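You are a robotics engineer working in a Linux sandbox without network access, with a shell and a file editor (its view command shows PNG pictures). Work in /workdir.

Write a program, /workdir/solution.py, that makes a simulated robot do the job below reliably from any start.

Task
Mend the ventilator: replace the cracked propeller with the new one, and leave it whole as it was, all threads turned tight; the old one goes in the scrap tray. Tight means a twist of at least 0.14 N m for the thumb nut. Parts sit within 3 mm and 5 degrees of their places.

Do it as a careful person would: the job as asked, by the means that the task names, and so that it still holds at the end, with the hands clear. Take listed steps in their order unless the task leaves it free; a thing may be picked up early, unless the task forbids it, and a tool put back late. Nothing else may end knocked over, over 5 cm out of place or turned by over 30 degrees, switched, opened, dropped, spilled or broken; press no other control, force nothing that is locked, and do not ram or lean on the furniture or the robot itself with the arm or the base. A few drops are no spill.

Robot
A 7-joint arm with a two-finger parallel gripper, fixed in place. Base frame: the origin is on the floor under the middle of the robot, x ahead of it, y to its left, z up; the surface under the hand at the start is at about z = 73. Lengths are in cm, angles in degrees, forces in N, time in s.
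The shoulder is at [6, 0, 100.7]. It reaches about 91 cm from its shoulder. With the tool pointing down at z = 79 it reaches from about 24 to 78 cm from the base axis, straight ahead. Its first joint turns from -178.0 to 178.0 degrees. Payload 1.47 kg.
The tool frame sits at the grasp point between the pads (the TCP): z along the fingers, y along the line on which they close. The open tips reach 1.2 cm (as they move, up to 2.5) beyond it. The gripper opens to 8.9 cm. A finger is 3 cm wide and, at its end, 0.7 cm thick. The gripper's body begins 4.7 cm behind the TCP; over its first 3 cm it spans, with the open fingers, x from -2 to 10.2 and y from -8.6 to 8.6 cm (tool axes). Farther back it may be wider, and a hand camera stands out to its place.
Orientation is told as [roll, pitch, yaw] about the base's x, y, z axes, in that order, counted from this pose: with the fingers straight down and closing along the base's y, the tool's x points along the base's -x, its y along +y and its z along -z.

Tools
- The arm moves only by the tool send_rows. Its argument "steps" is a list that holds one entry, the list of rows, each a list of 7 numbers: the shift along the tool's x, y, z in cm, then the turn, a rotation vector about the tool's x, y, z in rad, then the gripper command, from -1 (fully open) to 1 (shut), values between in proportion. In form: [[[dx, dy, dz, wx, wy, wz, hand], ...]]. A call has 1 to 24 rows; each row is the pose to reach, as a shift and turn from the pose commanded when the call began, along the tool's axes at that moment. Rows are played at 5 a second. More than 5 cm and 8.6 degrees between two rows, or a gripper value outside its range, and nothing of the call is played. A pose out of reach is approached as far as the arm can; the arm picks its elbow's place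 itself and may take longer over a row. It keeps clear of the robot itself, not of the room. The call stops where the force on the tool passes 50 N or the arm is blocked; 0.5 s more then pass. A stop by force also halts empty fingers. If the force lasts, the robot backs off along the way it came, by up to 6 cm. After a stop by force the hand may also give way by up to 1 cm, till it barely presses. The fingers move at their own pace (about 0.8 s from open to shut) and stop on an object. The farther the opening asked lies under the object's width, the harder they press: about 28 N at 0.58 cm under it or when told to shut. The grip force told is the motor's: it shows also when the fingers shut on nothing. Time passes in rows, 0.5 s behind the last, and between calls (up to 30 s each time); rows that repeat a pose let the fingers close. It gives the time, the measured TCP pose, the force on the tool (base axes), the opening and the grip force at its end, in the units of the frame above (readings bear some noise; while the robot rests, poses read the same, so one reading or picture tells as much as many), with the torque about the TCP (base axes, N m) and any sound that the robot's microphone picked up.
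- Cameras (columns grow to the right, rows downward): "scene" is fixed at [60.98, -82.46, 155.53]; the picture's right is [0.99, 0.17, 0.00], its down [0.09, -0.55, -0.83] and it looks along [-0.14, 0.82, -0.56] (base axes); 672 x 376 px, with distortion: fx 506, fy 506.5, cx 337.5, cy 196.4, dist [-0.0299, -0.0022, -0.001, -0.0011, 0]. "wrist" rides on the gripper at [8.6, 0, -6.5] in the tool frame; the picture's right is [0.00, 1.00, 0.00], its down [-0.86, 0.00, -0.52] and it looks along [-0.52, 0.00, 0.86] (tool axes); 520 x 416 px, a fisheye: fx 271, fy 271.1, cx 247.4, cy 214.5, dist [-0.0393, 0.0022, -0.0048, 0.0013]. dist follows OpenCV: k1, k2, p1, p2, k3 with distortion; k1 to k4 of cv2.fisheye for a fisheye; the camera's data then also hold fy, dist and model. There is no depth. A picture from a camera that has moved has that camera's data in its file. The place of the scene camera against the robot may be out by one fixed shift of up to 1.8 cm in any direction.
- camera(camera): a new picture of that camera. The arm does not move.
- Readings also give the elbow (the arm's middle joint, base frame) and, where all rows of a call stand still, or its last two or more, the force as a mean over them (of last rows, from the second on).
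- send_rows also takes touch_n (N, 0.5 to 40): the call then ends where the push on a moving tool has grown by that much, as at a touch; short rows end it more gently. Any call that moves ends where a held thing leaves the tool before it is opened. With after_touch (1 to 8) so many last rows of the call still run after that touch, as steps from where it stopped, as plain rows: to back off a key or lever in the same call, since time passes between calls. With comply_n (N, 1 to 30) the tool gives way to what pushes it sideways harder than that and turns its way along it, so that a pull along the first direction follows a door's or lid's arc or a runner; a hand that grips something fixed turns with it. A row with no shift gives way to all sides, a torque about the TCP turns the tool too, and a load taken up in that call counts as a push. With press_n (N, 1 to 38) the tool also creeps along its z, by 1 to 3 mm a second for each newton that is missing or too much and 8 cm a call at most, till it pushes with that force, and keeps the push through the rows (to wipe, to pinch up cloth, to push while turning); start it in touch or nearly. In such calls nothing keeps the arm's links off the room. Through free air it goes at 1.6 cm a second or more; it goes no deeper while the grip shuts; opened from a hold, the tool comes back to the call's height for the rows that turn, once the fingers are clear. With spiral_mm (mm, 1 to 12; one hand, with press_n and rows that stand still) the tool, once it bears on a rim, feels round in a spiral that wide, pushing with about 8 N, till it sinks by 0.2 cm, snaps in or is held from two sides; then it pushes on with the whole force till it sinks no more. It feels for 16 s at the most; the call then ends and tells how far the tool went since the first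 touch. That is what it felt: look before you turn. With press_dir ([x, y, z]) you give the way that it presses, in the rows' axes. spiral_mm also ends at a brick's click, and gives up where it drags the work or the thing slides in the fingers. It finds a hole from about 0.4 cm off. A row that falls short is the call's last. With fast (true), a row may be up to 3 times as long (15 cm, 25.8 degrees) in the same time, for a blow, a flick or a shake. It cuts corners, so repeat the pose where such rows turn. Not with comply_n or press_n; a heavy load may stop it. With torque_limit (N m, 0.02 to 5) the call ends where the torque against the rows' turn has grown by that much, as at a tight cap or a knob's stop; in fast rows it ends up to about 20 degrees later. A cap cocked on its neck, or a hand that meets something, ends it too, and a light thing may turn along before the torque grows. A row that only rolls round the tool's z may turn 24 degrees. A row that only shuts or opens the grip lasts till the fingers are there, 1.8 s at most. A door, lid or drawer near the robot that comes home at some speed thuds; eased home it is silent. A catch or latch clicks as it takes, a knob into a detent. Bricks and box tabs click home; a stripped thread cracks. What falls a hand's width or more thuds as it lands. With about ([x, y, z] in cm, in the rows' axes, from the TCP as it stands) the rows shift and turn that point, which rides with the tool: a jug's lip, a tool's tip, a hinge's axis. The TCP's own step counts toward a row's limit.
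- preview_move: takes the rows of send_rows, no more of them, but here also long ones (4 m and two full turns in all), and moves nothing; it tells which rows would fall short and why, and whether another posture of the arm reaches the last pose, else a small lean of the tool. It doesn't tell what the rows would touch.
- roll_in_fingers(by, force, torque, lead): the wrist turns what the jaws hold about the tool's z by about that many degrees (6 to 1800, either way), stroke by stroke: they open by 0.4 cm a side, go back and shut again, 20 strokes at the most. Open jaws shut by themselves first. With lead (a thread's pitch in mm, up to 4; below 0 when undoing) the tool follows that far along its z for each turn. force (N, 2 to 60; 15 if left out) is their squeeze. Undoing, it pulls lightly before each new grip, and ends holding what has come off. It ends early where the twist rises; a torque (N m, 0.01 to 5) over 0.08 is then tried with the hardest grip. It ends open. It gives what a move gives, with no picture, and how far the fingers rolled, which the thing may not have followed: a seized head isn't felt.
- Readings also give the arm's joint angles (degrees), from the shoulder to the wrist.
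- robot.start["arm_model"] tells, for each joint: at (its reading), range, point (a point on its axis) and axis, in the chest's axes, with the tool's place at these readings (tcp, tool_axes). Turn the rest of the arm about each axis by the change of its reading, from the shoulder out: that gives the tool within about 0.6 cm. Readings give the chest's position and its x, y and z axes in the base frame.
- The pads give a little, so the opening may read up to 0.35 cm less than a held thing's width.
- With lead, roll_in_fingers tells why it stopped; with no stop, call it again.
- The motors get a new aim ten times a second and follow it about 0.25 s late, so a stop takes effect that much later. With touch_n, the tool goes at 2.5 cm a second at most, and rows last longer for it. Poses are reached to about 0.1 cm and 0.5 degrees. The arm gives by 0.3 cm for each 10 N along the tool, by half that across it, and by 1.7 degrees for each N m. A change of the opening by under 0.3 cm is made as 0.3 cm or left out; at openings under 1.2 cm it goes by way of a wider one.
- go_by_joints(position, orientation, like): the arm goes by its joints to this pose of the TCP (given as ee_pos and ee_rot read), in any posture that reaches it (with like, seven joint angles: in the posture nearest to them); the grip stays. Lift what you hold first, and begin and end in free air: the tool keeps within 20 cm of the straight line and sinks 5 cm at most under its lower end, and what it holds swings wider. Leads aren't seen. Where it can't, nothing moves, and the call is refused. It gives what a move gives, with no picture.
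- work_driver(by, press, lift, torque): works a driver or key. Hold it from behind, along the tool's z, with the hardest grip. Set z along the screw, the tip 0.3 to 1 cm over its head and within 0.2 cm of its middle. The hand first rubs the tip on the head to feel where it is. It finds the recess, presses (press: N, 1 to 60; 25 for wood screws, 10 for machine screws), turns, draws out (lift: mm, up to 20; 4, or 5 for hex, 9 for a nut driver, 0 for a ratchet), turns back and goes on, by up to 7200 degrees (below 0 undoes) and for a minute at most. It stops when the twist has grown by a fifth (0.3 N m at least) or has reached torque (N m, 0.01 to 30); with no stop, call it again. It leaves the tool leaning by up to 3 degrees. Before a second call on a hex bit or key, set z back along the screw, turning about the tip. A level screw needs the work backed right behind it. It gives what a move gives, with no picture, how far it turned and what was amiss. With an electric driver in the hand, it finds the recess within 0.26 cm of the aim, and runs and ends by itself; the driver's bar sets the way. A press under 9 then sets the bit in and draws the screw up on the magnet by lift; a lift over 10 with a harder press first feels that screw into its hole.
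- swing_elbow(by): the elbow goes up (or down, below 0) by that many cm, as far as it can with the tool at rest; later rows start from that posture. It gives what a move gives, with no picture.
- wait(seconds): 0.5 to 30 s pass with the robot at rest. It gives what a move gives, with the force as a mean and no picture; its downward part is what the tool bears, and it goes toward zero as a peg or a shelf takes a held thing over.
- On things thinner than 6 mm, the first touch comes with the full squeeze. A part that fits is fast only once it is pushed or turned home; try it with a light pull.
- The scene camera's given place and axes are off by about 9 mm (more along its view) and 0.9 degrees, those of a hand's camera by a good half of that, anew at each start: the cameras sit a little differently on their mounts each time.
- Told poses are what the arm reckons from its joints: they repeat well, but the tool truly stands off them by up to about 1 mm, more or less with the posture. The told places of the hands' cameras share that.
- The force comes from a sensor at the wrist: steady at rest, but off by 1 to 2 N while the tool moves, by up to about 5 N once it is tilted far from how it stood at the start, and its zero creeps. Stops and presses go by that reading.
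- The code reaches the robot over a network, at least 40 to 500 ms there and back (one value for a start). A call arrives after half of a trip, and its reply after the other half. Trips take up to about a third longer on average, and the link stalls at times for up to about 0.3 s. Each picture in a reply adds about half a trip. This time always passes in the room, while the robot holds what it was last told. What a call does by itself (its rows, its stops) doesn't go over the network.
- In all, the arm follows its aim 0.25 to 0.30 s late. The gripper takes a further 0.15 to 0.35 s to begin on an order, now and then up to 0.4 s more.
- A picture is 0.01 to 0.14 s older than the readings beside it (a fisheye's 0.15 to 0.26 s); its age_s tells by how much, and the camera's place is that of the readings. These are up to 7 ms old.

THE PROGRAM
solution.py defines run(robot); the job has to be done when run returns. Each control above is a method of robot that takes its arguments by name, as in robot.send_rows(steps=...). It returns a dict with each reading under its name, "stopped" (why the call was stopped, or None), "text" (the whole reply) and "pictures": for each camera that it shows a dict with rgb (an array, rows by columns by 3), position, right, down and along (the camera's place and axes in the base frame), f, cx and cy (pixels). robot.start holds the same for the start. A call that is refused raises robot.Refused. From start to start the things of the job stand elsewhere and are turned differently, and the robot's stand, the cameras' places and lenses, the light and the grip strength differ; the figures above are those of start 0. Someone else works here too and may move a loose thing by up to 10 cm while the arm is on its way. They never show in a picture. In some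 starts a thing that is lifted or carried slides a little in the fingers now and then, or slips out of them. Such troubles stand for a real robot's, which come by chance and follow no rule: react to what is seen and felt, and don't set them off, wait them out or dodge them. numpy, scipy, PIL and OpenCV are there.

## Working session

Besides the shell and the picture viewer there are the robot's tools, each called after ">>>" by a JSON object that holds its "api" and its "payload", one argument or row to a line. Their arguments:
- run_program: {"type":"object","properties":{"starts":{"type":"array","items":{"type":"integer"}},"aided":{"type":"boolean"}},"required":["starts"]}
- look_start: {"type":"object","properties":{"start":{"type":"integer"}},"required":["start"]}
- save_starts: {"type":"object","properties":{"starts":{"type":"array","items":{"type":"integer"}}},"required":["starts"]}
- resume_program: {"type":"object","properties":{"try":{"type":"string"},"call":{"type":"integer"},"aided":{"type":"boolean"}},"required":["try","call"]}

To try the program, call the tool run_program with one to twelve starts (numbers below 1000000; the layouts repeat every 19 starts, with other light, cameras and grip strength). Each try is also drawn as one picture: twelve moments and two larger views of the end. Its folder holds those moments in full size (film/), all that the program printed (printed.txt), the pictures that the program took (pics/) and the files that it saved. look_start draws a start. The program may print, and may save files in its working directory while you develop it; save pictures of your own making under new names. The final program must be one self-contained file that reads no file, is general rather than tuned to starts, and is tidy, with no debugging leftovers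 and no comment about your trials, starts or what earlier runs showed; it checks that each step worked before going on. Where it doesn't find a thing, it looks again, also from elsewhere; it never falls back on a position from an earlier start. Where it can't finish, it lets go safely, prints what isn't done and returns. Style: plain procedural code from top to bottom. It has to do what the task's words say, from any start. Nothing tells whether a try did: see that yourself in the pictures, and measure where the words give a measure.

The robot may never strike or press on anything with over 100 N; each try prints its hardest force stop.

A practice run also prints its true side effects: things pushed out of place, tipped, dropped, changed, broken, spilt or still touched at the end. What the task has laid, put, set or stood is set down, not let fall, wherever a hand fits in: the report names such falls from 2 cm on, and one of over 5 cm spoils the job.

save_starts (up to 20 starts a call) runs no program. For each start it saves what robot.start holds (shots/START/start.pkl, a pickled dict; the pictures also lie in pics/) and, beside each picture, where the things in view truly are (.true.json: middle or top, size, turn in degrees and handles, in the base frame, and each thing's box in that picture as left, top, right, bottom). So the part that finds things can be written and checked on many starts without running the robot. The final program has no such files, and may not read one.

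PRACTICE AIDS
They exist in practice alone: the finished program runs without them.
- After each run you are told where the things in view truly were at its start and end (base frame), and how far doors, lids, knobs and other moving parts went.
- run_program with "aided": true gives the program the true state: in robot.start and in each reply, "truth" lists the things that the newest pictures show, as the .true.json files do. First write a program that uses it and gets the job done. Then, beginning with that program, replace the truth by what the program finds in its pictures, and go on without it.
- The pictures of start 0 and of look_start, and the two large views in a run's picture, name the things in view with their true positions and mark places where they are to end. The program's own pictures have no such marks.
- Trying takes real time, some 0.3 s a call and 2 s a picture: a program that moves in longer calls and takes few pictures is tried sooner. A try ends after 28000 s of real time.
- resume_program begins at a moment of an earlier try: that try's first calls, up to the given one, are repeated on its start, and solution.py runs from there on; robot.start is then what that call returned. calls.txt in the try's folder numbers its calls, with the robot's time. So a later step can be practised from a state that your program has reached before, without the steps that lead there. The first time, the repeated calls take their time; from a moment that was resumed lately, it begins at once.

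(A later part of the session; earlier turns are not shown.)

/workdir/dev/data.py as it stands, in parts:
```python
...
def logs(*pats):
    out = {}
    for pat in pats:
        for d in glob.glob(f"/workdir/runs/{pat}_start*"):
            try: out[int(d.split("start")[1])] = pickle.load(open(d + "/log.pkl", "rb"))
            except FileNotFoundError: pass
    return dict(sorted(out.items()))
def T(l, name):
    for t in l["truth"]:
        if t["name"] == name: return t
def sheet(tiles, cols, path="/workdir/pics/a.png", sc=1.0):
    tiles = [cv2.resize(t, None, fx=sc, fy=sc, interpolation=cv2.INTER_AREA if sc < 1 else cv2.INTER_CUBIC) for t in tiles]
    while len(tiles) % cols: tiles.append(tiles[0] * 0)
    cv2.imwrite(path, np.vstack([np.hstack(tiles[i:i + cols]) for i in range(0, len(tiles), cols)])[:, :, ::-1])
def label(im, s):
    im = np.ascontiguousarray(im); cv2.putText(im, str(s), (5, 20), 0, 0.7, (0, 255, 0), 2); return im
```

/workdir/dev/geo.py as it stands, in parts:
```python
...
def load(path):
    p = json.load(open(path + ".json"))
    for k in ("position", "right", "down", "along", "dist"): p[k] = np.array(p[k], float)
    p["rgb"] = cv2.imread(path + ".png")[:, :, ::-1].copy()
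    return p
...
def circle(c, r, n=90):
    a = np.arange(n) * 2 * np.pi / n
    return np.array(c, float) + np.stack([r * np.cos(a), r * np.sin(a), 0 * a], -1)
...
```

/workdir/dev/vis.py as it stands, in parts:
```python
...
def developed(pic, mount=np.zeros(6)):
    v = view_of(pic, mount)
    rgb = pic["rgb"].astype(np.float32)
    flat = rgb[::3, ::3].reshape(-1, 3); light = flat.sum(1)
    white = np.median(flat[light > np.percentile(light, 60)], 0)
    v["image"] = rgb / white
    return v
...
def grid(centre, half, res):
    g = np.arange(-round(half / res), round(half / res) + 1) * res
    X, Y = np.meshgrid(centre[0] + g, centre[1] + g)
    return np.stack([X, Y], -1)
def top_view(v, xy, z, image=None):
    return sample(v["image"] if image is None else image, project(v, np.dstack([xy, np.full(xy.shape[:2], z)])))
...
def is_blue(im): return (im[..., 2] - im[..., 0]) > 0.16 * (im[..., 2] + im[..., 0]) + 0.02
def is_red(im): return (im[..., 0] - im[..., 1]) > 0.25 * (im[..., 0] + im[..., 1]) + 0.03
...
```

View /workdir/pics/a.png

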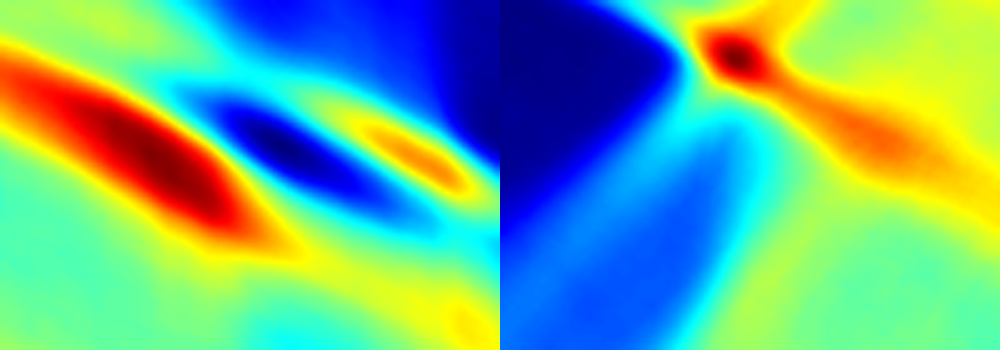

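```bash
cd /workdir; ls; ls dev; cat dev/vis.py
```

```text
dev
pics
runs
shots
solution.py
start0
base.py
data.py
e1.py
e2.py
e3.py
e4.py
e5.py
e6.py
e7.py
e8.py
e9.py
geo.py
maps.py
mont.py
mounts.pkl
pr.sh
t1.py
t2.py
vis.py
import numpy as np, cv2
from scipy.optimize import least_squares
from scipy.spatial.transform import Rotation as Rot
TABLE = 73.0
def view_of(pic, mount=np.zeros(6)):
    axes = np.array([pic["right"], pic["down"], pic["along"]], float)
    v = {k: pic[k] for k in ("f", "fy", "cx", "cy", "dist", "model")}
    v["position"] = pic["position"] + mount[:3] @ axes
    v["axes"] = Rot.from_rotvec(mount[3:]).as_matrix() @ axes
    return v
def developed(pic, mount=np.zeros(6)):
    v = view_of(pic, mount)
    rgb = pic["rgb"].astype(np.float32)
    flat = rgb[::3, ::3].reshape(-1, 3); light = flat.sum(1)
    white = np.median(flat[light > np.percentile(light, 60)], 0)
    v["image"] = rgb / white
    return v
def project(v, points):
    c = (np.asarray(points, float) - v["position"]) @ v["axes"].T
    k = v["dist"]
    if v["model"] == "fisheye":
        r = np.hypot(c[..., 0], c[..., 1]) + 1e-12; t = np.minimum(np.arctan2(r, c[..., 2]), 1.4); t2 = t * t
        s = t * (1 + t2 * (k[0] + t2 * (k[1] + t2 * (k[2] + t2 * k[3])))) / r
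        x, y = c[..., 0] * s, c[..., 1] * s
    else:
        depth = np.maximum(c[..., 2], 1e-3)
        a, b = c[..., 0] / depth, c[..., 1] / depth; r2 = np.minimum(a * a + b * b, 2.0)
        s = 1 + r2 * (k[0] + r2 * (k[1] + r2 * k[4]))
        x = a * s + 2 * k[2] * a * b + k[3] * (r2 + 2 * a * a); y = b * s + k[2] * (r2 + 2 * b * b) + 2 * k[3] * a * b
    return np.stack([x * v["f"] + v["cx"], y * v["fy"] + v["cy"]], -1)
def sample(image, uv):
    uv = uv.astype(np.float32)
    return cv2.remap(image, uv[..., 0], uv[..., 1], cv2.INTER_LINEAR)
def grid(centre, half, res):
    g = np.arange(-round(half / res), round(half / res) + 1) * res
    X, Y = np.meshgrid(centre[0] + g, centre[1] + g)
    return np.stack([X, Y], -1)
def top_view(v, xy, z, image=None):
    return sample(v["image"] if image is None else image, project(v, np.dstack([xy, np.full(xy.shape[:2], z)])))
def disc(radius, res, inner=-1):
    g = np.arange(-int(radius / res + 1), int(radius / res + 1) + 1) * res
    r = np.hypot(*np.meshgrid(g, g)); k = ((r <= radius) & (r > inner)).astype(np.float32)
    return k / k.sum()
def mean_in(image, radius, res, inner=-1):
    return cv2.filter2D(image.astype(np.float32), -1, disc(radius, res, inner), borderType=cv2.BORDER_CONSTANT)
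def is_blue(im): return (im[..., 2] - im[..., 0]) > 0.16 * (im[..., 2] + im[..., 0]) + 0.02
def is_red(im): return (im[..., 0] - im[..., 1]) > 0.25 * (im[..., 0] + im[..., 1]) + 0.03
def find_bore(v, guess, z, half=4.0):
    res = 0.05
    xy = grid(guess, half + 1.2, res); top = top_view(v, xy, z); light = top[..., 1:].mean(2)
    around = cv2.erode(cv2.GaussianBlur(light, (0, 0), 2), (disc(0.95, res, 0.7) > 0).astype(np.uint8))
    score = (around - mean_in(light, 0.28, res)) / (around + 0.05) * (np.linalg.norm(xy - guess[:2], axis=2) < half)
    i = np.unravel_index(score.argmax(), score.shape)
    if score[i] < 0.3: return None, score[i]
    centre = xy[i]
    for _ in range(3):
        xy = grid(centre, 0.7, 0.025); light = top_view(v, xy, z)[..., 1:].mean(2)
        r = np.linalg.norm(xy - centre, axis=2)
        rim = (r > 0.55) & (r < 0.7)
        plane = np.dstack([xy - centre, np.ones_like(r)])
        light = light / (plane @ np.linalg.lstsq(plane[rim], light[rim], rcond=None)[0])
        floor = np.percentile(light[r < 0.3], 80)
        weight = np.clip(((1 - light) / (1 - floor) - 0.3) / 0.4, 0, 1) * (r < 0.62)
        centre = (xy * weight[..., None]).sum((0, 1)) / weight.sum()
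    return np.append(centre, z), score[i]
def solve_mount(sights, point):
    def residuals(q):
        p = np.append(q[6:], point[2])
        return np.concatenate([(project(view_of(pic, q[:6]), p) - uv) / 0.25 for pic, uv in sights] + [q[:3] / 0.35, q[3:6] / 0.006])
    fit = least_squares(residuals, np.append(np.zeros(6), point[:2]), x_scale=[1, 1, 1, .02, .02, .02, 1, 1])
    return fit.x[:6], fit.x[6:], np.abs(fit.fun[:-6]).max() * 0.25
```

```bash
cd /workdir; cat dev/base.py dev/e9.py dev/data.py dev/t1.py dev/t2.py dev/geo.py; ls runs | head -80; nproc; free -g
```

```text
import numpy as np, cv2
from scipy.spatial.transform import Rotation as Rot
DOWN = np.diag([-1.0, 1.0, -1.0])
S = {}
def rot_of(rpy): return Rot.from_euler("xyz", rpy, degrees=True).as_matrix() @ DOWN
def note(r):
    if "ee_pos" in r:
        S["r"] = r; S["p"] = np.array(r["ee_pos"], float); S["R"] = rot_of(r["ee_rot"])
    return r
def sync(): S["cp"], S["cR"] = S["p"].copy(), S["R"].copy()
def begin(robot, hand=-1.0):
    S["robot"] = robot; S["hand"] = hand; note(robot.start); sync()
def show(tag, r):
    keep = [l for l in r["text"].split("\n") if not l.startswith(("chest", "elbow", "joint angles"))]
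    print(tag, "|", " | ".join(keep).replace("joints allow a turn about the tool's z of", "allow"), "| err", np.round(S["p"] - S["cp"], 2))
def rows_to(p, R, hand, step=4.0, turn=8.0, n=None):
    d = S["cR"].T @ (np.array(p, float) - S["cp"]); w = Rot.from_matrix(S["cR"].T @ R).as_rotvec()
    n = n or max(1, int(np.ceil(max(np.linalg.norm(d) / step, np.degrees(np.linalg.norm(w)) / turn))))
    return [[*map(float, d * k / n), *map(float, w * k / n), float(hand)] for k in range(1, n + 1)]
def send(rows, **kw):
    r = note(S["robot"].send_rows(steps=[rows], **kw))
    if r["stopped"] or "press_n" in kw or "comply_n" in kw: sync()
    else:
        S["cp"] = S["cp"] + S["cR"] @ rows[-1][:3]; S["cR"] = S["cR"] @ Rot.from_rotvec(rows[-1][3:6]).as_matrix()
    return r
def move(p, rpy, step=4.0, turn=8.0, **kw):
    R = rot_of(rpy)
    for _ in range(6):
        rows = rows_to(p, R, S["hand"], step, turn)
        r = send(rows[:24], **kw)
        if len(rows) <= 24 or r["stopped"]: break
    return r
def grip(gap, n=1):
    S["hand"] = float(np.clip(1 - 2 * gap / 8.9, -1, 1))
    return send([[0, 0, 0, 0, 0, 0, S["hand"]]] * n)
def wait(s=0.5): return note(S["robot"].wait(seconds=s))
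def cam(name="wrist"):
    r = S["robot"].camera(camera=name); return r
def truth(r, name):
    for t in r["truth"]:
        if t["name"] == name: return t
def tell(r):
    for t in r["truth"]: print("     ", t["name"], t.get("centre"), t["yaw"], t.get("tilt"))
import pickle
SH = np.array([6.0, 0.0])
LOG = []
def az(p): return np.degrees(np.arctan2(p[1] - SH[1], p[0] - SH[0]))
def pol(a, r): return SH + r * np.array([np.cos(np.radians(a)), np.sin(np.radians(a))])
def within(p, z):
    lim = 7.6 + np.sqrt(63.0 ** 2 - (z - 76) ** 2)
    return pol(az(p), min(lim, np.linalg.norm(np.array(p[:2]) - SH)))
def go(p, rpy):
    R = rot_of(rpy)
    for _ in range(4):
        sync(); rows = rows_to(p, R, S["hand"], 4.5, 8.4)
        d = np.linalg.norm(S["p"] - p); w = Rot.from_matrix(S["R"].T @ R).as_rotvec()
        if d < 0.3 and np.degrees(np.linalg.norm(w)) < 1: break
        r = send((rows + [rows[-1]])[:24])
        if r["stopped"]: show("stop", r); break
def snap(tag):
    r = cam(); LOG.append(dict(tag=tag, pic=r["pictures"]["wrist"], p=S["p"], R=S["R"], gap=S["r"]["finger_gap"], truth=r["truth"], joints=S["r"]["joint angles"]))
def run(robot):
    begin(robot)
    v = np.array(truth(robot.start, "ventilator")["centre"])
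    n = np.array(truth(robot.start, "new propeller")["centre"])
    t = np.array(truth(robot.start, "scrap")["top"])
    a = (az(n) + az(t)) / 2
    for d in (14, -14):
        go([*pol(a + d, 46), 112], [0, 0, a + d - 20]); snap("survey")
    a = az(n)
    for yaw, z in ((-20, 96), (-20, 82), (-100, 81), (-185, 81), (-185, 94), (-100, 94)):
        go([*within(n, z), z], [0, 0, a + yaw]); snap("calib")
    a = az(v)
    go([*within(n, 97), 97], [0, 0, a - 90])
    go([*within(v, 97), 97], [0, 0, a - 90]); snap("guard")
    go([*within(v, 93), 93], [0, 0, a - 90]); snap("guard")
    go([*within(t, 97), 97], [0, 0, az(t) - 90]); snap("tray")
    pickle.dump(LOG, open("log.pkl", "wb"))
    print([l["joints"] for l in LOG][4])
import pickle, glob, numpy as np, cv2
def logs(*pats):
    out = {}
    for pat in pats:
        for d in glob.glob(f"/workdir/runs/{pat}_start*"):
            try: out[int(d.split("start")[1])] = pickle.load(open(d + "/log.pkl", "rb"))
            except FileNotFoundError: pass
    return dict(sorted(out.items()))
def T(l, name):
    for t in l["truth"]:
        if t["name"] == name: return t
def sheet(tiles, cols, path="/workdir/pics/a.png", sc=1.0):
    tiles = [cv2.resize(t, None, fx=sc, fy=sc, interpolation=cv2.INTER_AREA if sc < 1 else cv2.INTER_CUBIC) for t in tiles]
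    while len(tiles) % cols: tiles.append(tiles[0] * 0)
    cv2.imwrite(path, np.vstack([np.hstack(tiles[i:i + cols]) for i in range(0, len(tiles), cols)])[:, :, ::-1])
def label(im, s):
    im = np.ascontiguousarray(im); cv2.putText(im, str(s), (5, 20), 0, 0.7, (0, 255, 0), 2); return im
import sys; sys.path.insert(0,'/workdir/dev')
from data import *; from vis import *
np.set_printoptions(precision=2, suppress=True, linewidth=200)
L=logs('012','013'); M={}
for s,l in L.items():
    sights=[]; sc=[]
    for x in l[2+(s==7):8]:
        v=developed(x['pic']); t=np.array(T(x,'new propeller')['centre'])
        b,q=find_bore(v,t[:2]+[1,-1],76.2); sc.append(q)
        if b is not None: sights.append((x['pic'],project(v,b)))
    m,p,res=solve_mount(sights,np.append(t[:2],76.2)); M[s]=m
    print(s,np.array(sc),m[:3],np.degrees(m[3:]),p-t[:2],round(res,2), x['pic']['cx'],x['pic']['cy'])
pickle.dump(M,open('/workdir/dev/mounts.pkl','wb'))
import sys; sys.path.insert(0,'/workdir/dev')
from data import *; from vis import *
L=logs('012','013'); M=pickle.load(open('/workdir/dev/mounts.pkl','rb'))
def rz_map(items, rs, zs):
    acc=np.zeros((len(zs),len(rs))); a=np.arange(120)*2*np.pi/120
    for v,c in items:
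        im=np.log(v['image']+0.05)
        gx=cv2.Sobel(im,-1,1,0)/8; gy=cv2.Sobel(im,-1,0,1)/8
        for i,z in enumerate(zs):
            P=np.stack([c[0]+rs[:,None]*np.cos(a),c[1]+rs[:,None]*np.sin(a),np.full((len(rs),120),z)],-1)
            uv=project(v,P); t=np.roll(uv,-1,1)-np.roll(uv,1,1); t/=np.linalg.norm(t,axis=-1,keepdims=True)
            g=np.linalg.norm(sample(gx,uv)*t[...,1:]-sample(gy,uv)*t[...,:1],axis=-1)
            acc[i]+=np.sqrt(np.minimum(g,0.15)).mean(1)
    return acc/len(items)
def peaks(acc,rs,zs,n=5):
    from scipy.ndimage import maximum_filter
    pk=np.argwhere(acc==maximum_filter(acc,7)); pk=sorted(pk,key=lambda p:-acc[tuple(p)])[:n]
    print([(round(float(rs[j]),2),round(float(zs[i]),2),round(float(acc[i,j]),3)) for i,j in pk])
if __name__=='__main__':
    items=[(developed(l[i]['pic'],M[s]),T(l[i],'wire guard')['centre']) for s,l in L.items() for i in (8,9)]
    tiles=[]
    for rs,zs in ((np.arange(7.6,9.6,0.02),np.arange(84.8,87.6,0.04)),(np.arange(1.2,3.2,0.02),np.arange(87.4,90.2,0.04))):
        acc=rz_map(items,rs,zs); peaks(acc,rs,zs)
        tiles.append(cv2.applyColorMap(cv2.normalize(acc[::-1],None,0,255,cv2.NORM_MINMAX).astype(np.uint8),cv2.COLORMAP_JET)[:70,:100,::-1])
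    sheet(tiles,2,sc=5)
import numpy as np, cv2, json
def load(path):
    p = json.load(open(path + ".json"))
    for k in ("position", "right", "down", "along", "dist"): p[k] = np.array(p[k], float)
    p["rgb"] = cv2.imread(path + ".png")[:, :, ::-1].copy()
    return p
def axes(p): return np.array([p["right"], p["down"], p["along"]])
def project(p, X):
    c = (np.asarray(X, float) - p["position"]) @ axes(p).T
    k = p["dist"]
    if p["model"] == "fisheye":
        r = np.hypot(c[..., 0], c[..., 1]) + 1e-12; t = np.arctan2(r, c[..., 2]); t2 = t * t
        s = t * (1 + t2 * (k[0] + t2 * (k[1] + t2 * (k[2] + t2 * k[3])))) / r
        x, y = c[..., 0] * s, c[..., 1] * s
    else:
        a, b = c[..., 0] / c[..., 2], c[..., 1] / c[..., 2]; r2 = a * a + b * b
        s = 1 + r2 * (k[0] + r2 * (k[1] + r2 * k[4]))
        x = a * s + 2 * k[2] * a * b + k[3] * (r2 + 2 * a * a); y = b * s + k[2] * (r2 + 2 * b * b) + 2 * k[3] * a * b
    return np.stack([x * p["f"] + p["cx"], y * p["fy"] + p["cy"]], -1)
def rays(p, uv):
    uv = np.asarray(uv, float); x = (uv[..., 0] - p["cx"]) / p["f"]; y = (uv[..., 1] - p["cy"]) / p["fy"]; k = p["dist"]
    d = np.hypot(x, y) + 1e-12; t = d.copy()
    for _ in range(12):
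        t2 = t * t; t = d / (1 + t2 * (k[0] + t2 * (k[1] + t2 * (k[2] + t2 * k[3]))))
    return np.stack([x / d * np.sin(t), y / d * np.sin(t), np.cos(t)], -1) @ axes(p)
def hit(p, uv, z):
    r = rays(p, uv); return p["position"] + r * ((z - p["position"][2]) / r[..., 2])[..., None]
def circle(c, r, n=90):
    a = np.arange(n) * 2 * np.pi / n
    return np.array(c, float) + np.stack([r * np.cos(a), r * np.sin(a), 0 * a], -1)
def overlay(p, circles, sc=2):
    im = cv2.resize(p["rgb"][:, :, ::-1], None, fx=sc, fy=sc, interpolation=cv2.INTER_CUBIC)
    for c, r in circles:
        for u, v in project(p, circle(c, r, 60)): cv2.circle(im, (int((u + .5) * sc), int((v + .5) * sc)), 1, (0, 255, 0), -1)
    return im
def topview(p, c, half, res):
    g = np.arange(-half, half + 1e-6, res); X, Y = np.meshgrid(g, -g)
    uv = project(p, np.stack([X + c[0], Y + c[1], 0 * X + c[2]], -1)).astype(np.float32)
    return cv2.remap(p["rgb"], uv[..., 0], uv[..., 1], cv2.INTER_CUBIC)
002_start0
003_start0
004_start0
005_start0
006_start0
007_start0
008_start0
009_start0
010_start0
011_start0
012_start0
012_start1
012_start2
012_start3
012_start4
012_start5
012_start6
012_start7
012_start8
012_start9
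013_start10
013_start11
013_start12
013_start13
013_start14
013_start15
013_start16
013_start17
013_start18
2
               total        used        free      shared  buff/cache   available
Mem:               3           0           3           0           0           3
Swap:              0           0           0
```

```bash
cd /workdir; cat > dev/t3.py <<'E'
import sys; sys.path.insert(0,'/workdir/dev')
from data import *; from vis import *
L=logs('012','013')
l=L[0]
sheet([label(l[i]['pic']['rgb'].copy(),i) for i in (0,1,2,3,4,7,8,9,10)],3,sc=0.9)
for t in l[0]['truth']: print(t)
E
python3 dev/t3.py
```

```text
{'name': 'ventilator', 'centre': [51.2, 29.4, 79.6], 'size': [21.6, 17.6, 13.3], 'yaw': -76.0, 'tilt': 0, 'foot_top_z': [73.0, 86.3]}
{'name': 'new propeller', 'centre': [70.1, 5.3, 74.6], 'size': [15.3, 15.3, 3.2], 'yaw': 91.0, 'tilt': 0, 'foot_top_z': [73.0, 76.2]}
{'name': 'thumb nut', 'centre': [51.2, 29.4, 86.1], 'size': [3.0, 3.0, 2.1], 'yaw': -76.0, 'tilt': 0, 'foot_top_z': [85.0, 87.1]}
{'name': 'wire guard', 'centre': [51.2, 29.4, 87.5], 'size': [18.4, 18.4, 4.4], 'yaw': -76.0, 'tilt': 0, 'foot_top_z': [85.3, 89.7]}
{'name': 'cracked propeller', 'centre': [51.2, 29.4, 83.4], 'size': [15.3, 15.3, 3.2], 'yaw': -76.0, 'tilt': 0, 'foot_top_z': [81.8, 85.0]}
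{'name': 'scrap', 'top': [28.0, 53.3, 73.4], 'size': [18.4, 18.4], 'yaw': -55.0}
{'name': 'scrap tray', 'centre': [28.0, 53.3, 74.2], 'size': [19.0, 19.0, 2.5], 'yaw': -55.0, 'tilt': 0, 'foot_top_z': [73.0, 75.5]}
```

View /workdir/pics/a.png

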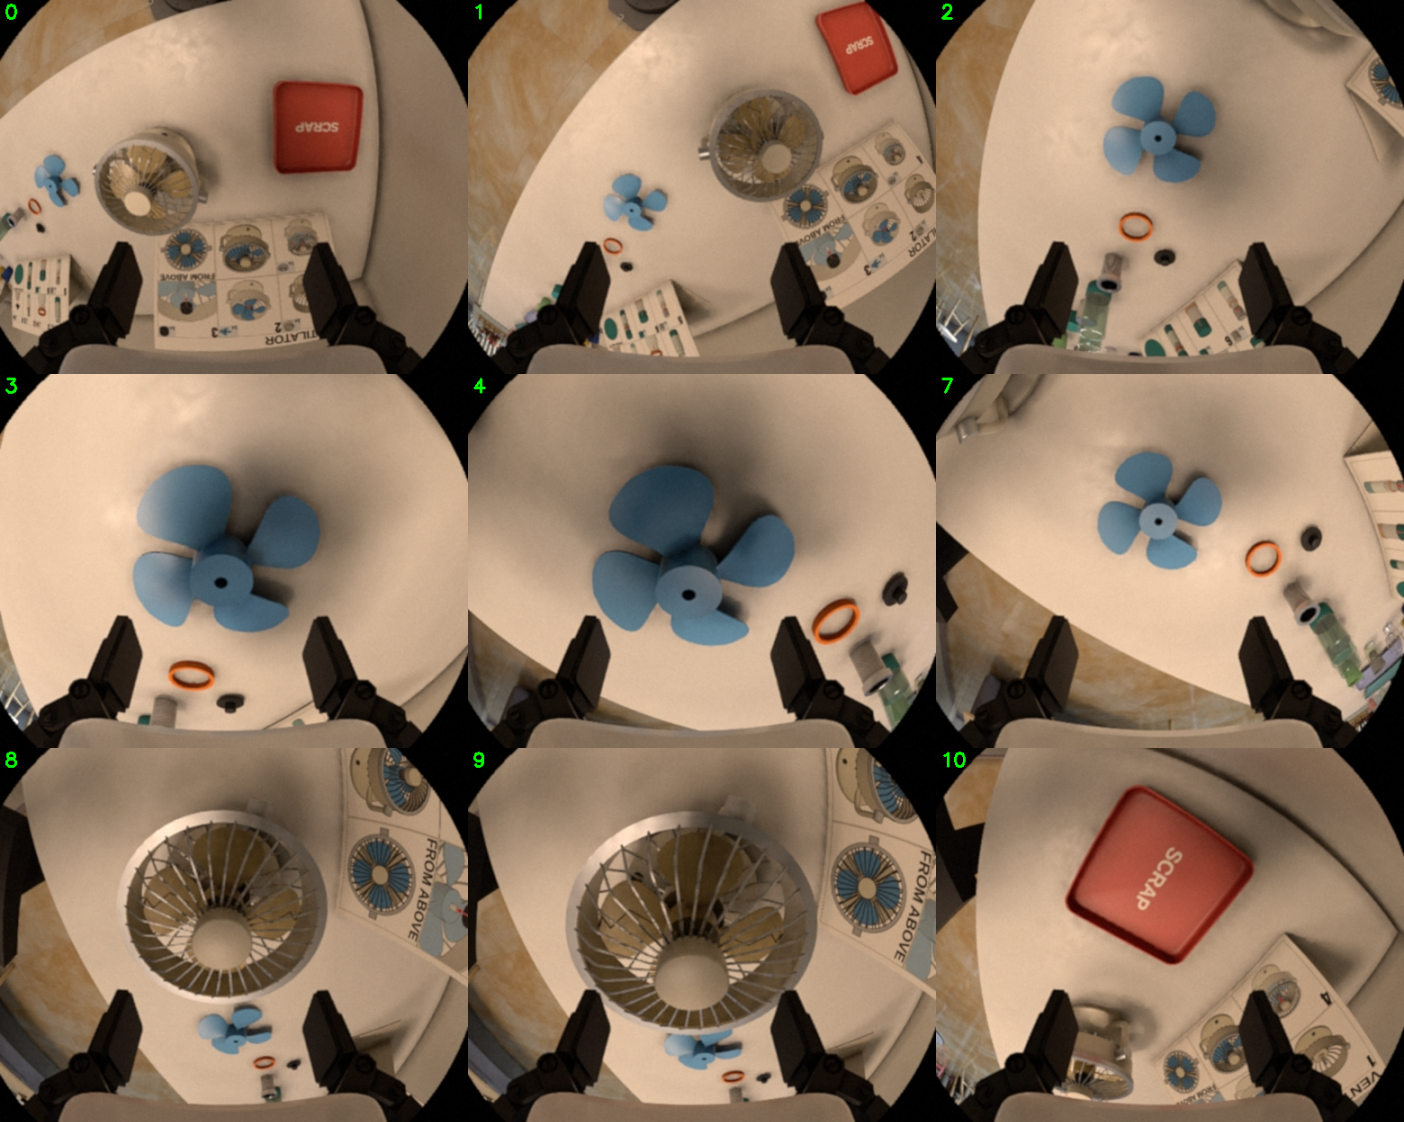

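View /workdir/start0/pics/000_scene.png

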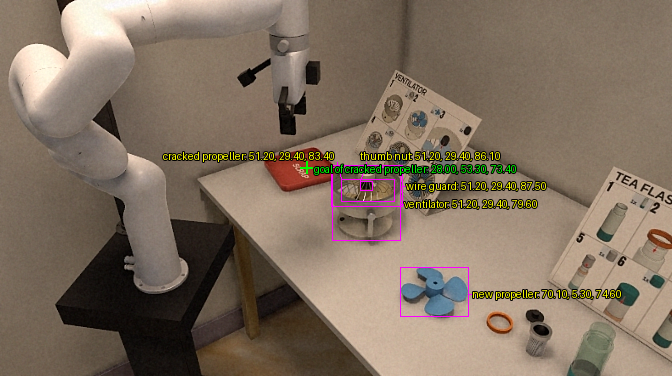

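```bash
cd /workdir; cat > dev/t4.py <<'E'
import sys; sys.path.insert(0,'/workdir/dev')
from data import *; from vis import *
L=logs('012','013')
tiles=[]
for s,l in L.items():
    xy=grid([45,25],52,0.4)
    ims=[]
    for i in (0,1):
        v=developed(l[i]['pic']); ims.append(top_view(v,xy,73))
    im=ims[1].copy(); a=np.degrees(np.arctan2(xy[...,1],xy[...,0]-6)); va=np.array(T(l[0],'ventilator')['centre']); m=a>np.degrees(np.arctan2(va[1],va[0]-6))
    im[m]=ims[0][m]
    im=np.clip(im*200,0,255).astype(np.uint8)
    im=np.ascontiguousarray(im)
    px=lambda p:(int((p[0]-xy[0,0,0])/0.4),int((p[1]-xy[0,0,1])/0.4))
    cv2.circle(im,px(va),int(9.2/0.4),(0,255,0),1); cv2.circle(im,px([6,0]),int(71/0.4),(255,255,0),1); cv2.circle(im,px([6,0]),int(30/0.4),(255,255,0),1)
    tiles.append(label(im[::-1].copy(),s))
sheet(tiles,5,sc=1.15)
E
python3 dev/t4.py
```

```text
(no output)
```

View /workdir/pics/a.png

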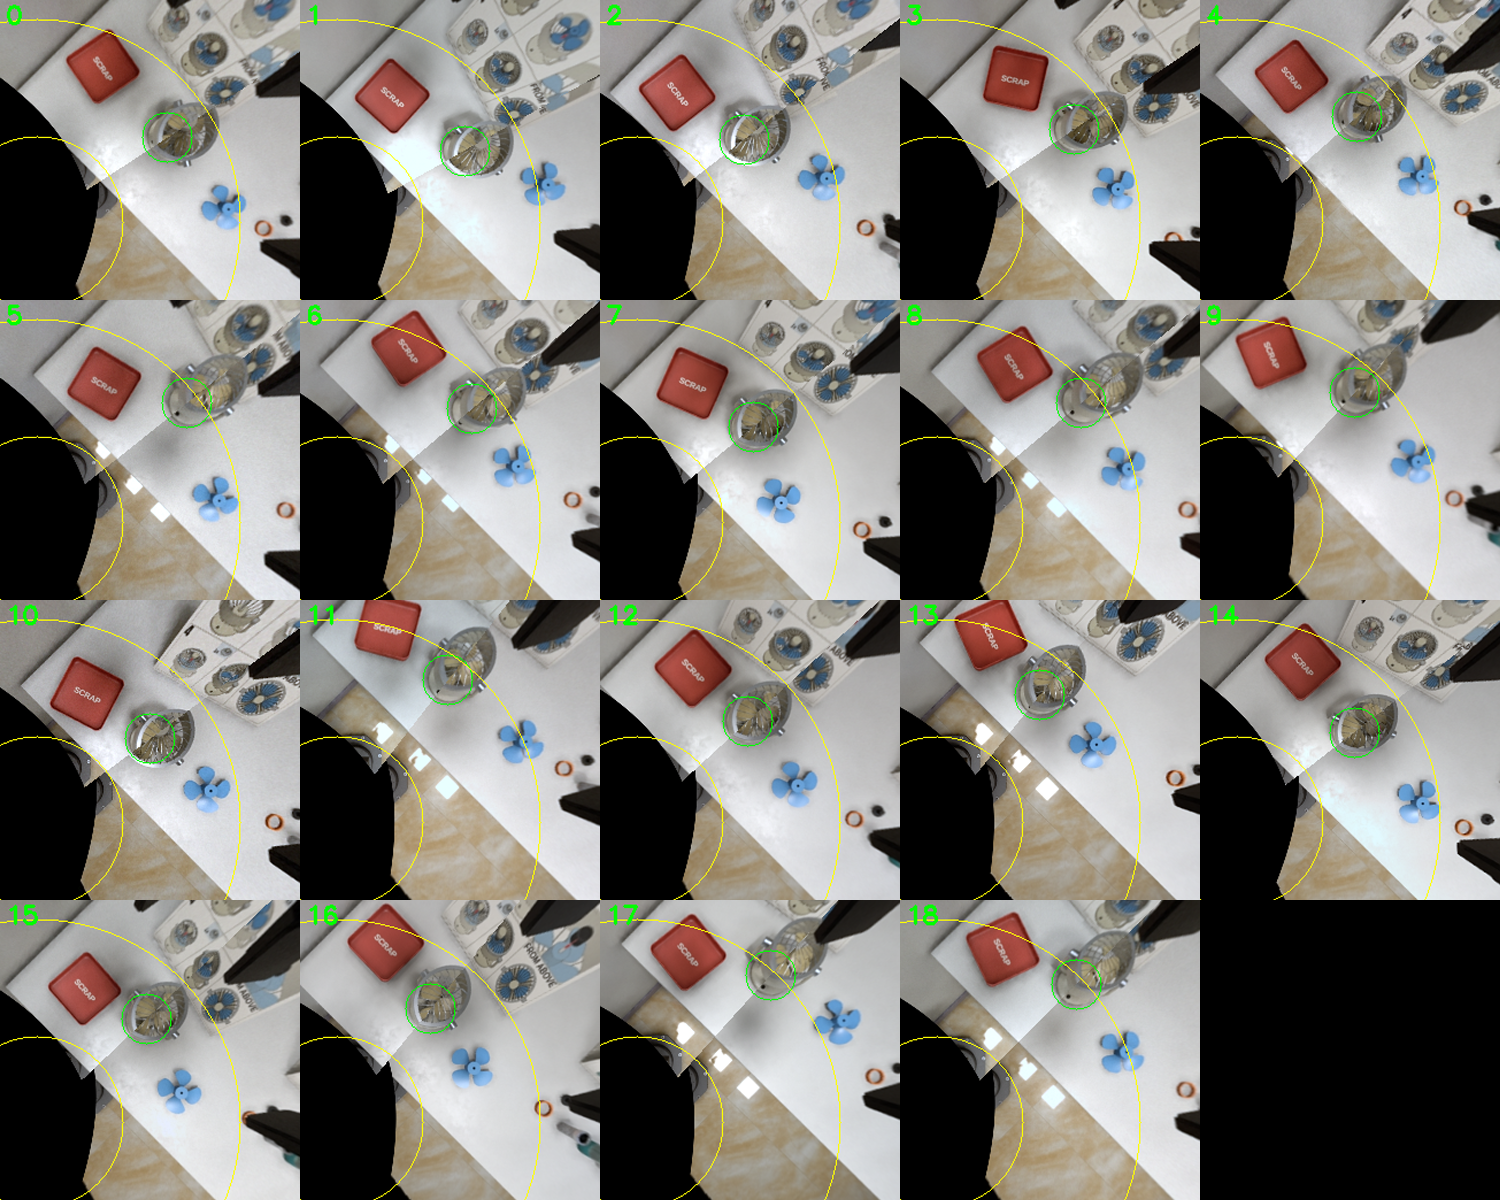

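```bash
cd /workdir; cat >> dev/vis.py <<'E'

def seen_mask(v, uv):
    """True where a picture point shows the room: inside the lens circle and off the fingers."""
    h, w = v["image"].shape[:2]
    u, row = uv[..., 0], uv[..., 1]
    return (u > 3) & (u < w - 4) & (row > 3) & (row < 0.62 * h) & (np.hypot(u - v["cx"], row - v["cy"]) < 0.98 * v["f"])
def ring_score(v, xy, res, radius, z):
    pad = int(radius / res) + 2
    mid = xy[len(xy) // 2, len(xy) // 2]
    wide = grid(mid, (len(xy) // 2 + pad) * res, res)
    top = np.log(top_view(v, wide, z) + 0.05)
    top = cv2.GaussianBlur(top, (0, 0), 0.8)
    gx, gy = cv2.Sobel(top, -1, 1, 0) / 8, cv2.Sobel(top, -1, 0, 1) / 8
    xx, xy_, yy = (gx * gx).sum(2), (gx * gy).sum(2), (gy * gy).sum(2)
    n = len(xy); total = np.zeros((n, n), np.float32)
    angles = np.arange(72) * np.pi / 36
    for a in angles:
        c, s = np.cos(a), np.sin(a)
        i, j = pad + int(round(radius * s / res)), pad + int(round(radius * c / res))
        w = np.s_[i:i + n, j:j + n]
        across = xx[w] * c * c + 2 * xy_[w] * c * s + yy[w] * s * s
        whole = xx[w] + yy[w]
        total += (2 * across - whole) / (whole + 0.03 ** 2)
    return total / len(angles)
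E
cat > dev/t5.py <<'E'
import sys, time; sys.path.insert(0,'/workdir/dev')
from data import *; from vis import *
np.set_printoptions(precision=2, suppress=True, linewidth=200)
L=logs('012','013'); M=pickle.load(open('/workdir/dev/mounts.pkl','rb'))
def best2(sc,xy,d=6):
    i=np.unravel_index(sc.argmax(),sc.shape); p=xy[i]
    return p,sc[i],sc[np.linalg.norm(xy-p,axis=2)>d].max()
for s,l in L.items():
    out=[]
    for k in (0,1):
        t0=time.time()
        v=developed(l[k]['pic']); res=0.25; xy=grid(l[k]['p'],40,res)
        sc=(ring_score(v,xy,res,8.2,86.36)+ring_score(v,xy,res,9.25,86.3)+ring_score(v,xy,res,2.12,89.72))/3
        p,a,b=best2(sc,xy)
        out.append(f"{p-T(l[k],'wire guard')['centre'][:2]} {a:.2f} {b:.2f} {time.time()-t0:.2f}")
    print(s,' | '.join(out))
E
python3 dev/t5.py
```

```text
0 [-0.2  -0.04] 0.81 0.42 0.19 | [ 0.39 -0.4 ] 0.78 0.41 0.16
1 [-0.53  0.23] 0.80 0.36 0.15 | [-0.24  0.1 ] 0.74 0.28 0.15
2 [0.31 0.17] 0.84 0.39 0.15 | [0.42 0.32] 0.78 0.32 0.15
3 [-0.29 -0.5 ] 0.75 0.43 0.15 | [-0.29 -0.26] 0.77 0.41 0.14
4 [-0.04 -0.05] 0.80 0.39 0.15 | [ 0.32 -0.63] 0.80 0.36 0.15
5 [ 0.5 -0.7] 0.74 0.43 0.14 | [ 0.17 -0.96] 0.72 0.35 0.15
6 [ 0.02 -0.88] 0.78 0.42 0.14 | [-0.37 -0.61] 0.75 0.39 0.15
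7 [-0.39 -0.49] 0.82 0.42 0.15 | [-0.62  0.09] 0.77 0.31 0.15
8 [0.85 0.09] 0.73 0.46 0.16 | [0.63 0.54] 0.74 0.40 0.15
9 [-0.04 -0.45] 0.78 0.42 0.16 | [ 0.01 -0.35] 0.77 0.46 0.15
10 [ 0.27 -1.14] 0.83 0.42 0.15 | [-0.46 -0.58] 0.81 0.32 0.15
11 [-0.04 -0.61] 0.77 0.39 0.15 | [-0.21 -0.98] 0.79 0.42 0.15
12 [ 0.06 -0.27] 0.78 0.44 0.15 | [-0.36  0.23] 0.76 0.39 0.15
13 [ 0.15 -0.04] 0.73 0.39 0.15 | [-0.23  0.17] 0.74 0.36 0.15
14 [-0.43  0.04] 0.83 0.42 0.15 | [-0.35  0.05] 0.79 0.43 0.15
15 [-0.44 -0.38] 0.70 0.33 0.15 | [-0.38 -1.75] 0.71 0.30 0.15
16 [-0.19 -0.01] 0.73 0.44 0.15 | [-0.45  0.05] 0.77 0.37 0.15
17 [-0.02  0.24] 0.72 0.45 0.15 | [-0.31 -0.13] 0.64 0.39 0.15
18 [ 0.29 -0.34] 0.72 0.42 0.15 | [-0.08  0.1 ] 0.76 0.38 0.15
```

```bash
cd /workdir; cat > dev/t6.py <<'E'
import sys, time; sys.path.insert(0,'/workdir/dev')
from data import *; from vis import *
L=logs('012','013')
tiles=[]
for s,l in L.items():
    for k in (1,):
        v=developed(l[k]['pic']); im=np.clip(v['image']*200,0,255).astype(np.uint8)
        b=is_blue(v['image']); r=is_red(v['image'])
        im[b]=(0,0,255); im[r]=(255,0,0)
        tiles.append(label(im,s))
sheet(tiles,5,sc=0.6)
tiles=[]
for s,l in L.items():
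    for k in (7,):
        v=developed(l[k]['pic']); 
        xy=grid(T(l[k],'new propeller')['centre'],10,0.1); top=top_view(v,xy,74.8)
        q=(top[...,2]-top[...,0])/(top[...,2]+top[...,0]+0.02)
        tiles.append(label(cv2.applyColorMap(np.clip(q*400+40,0,255).astype(np.uint8),cv2.COLORMAP_JET)[::-1,:,::-1],f"{s} {T(l[k],'new propeller')['yaw']}"))
sheet(tiles,7,path='/workdir/pics/b.png')
E
python3 dev/t6.py
```

```text
(no output)
```

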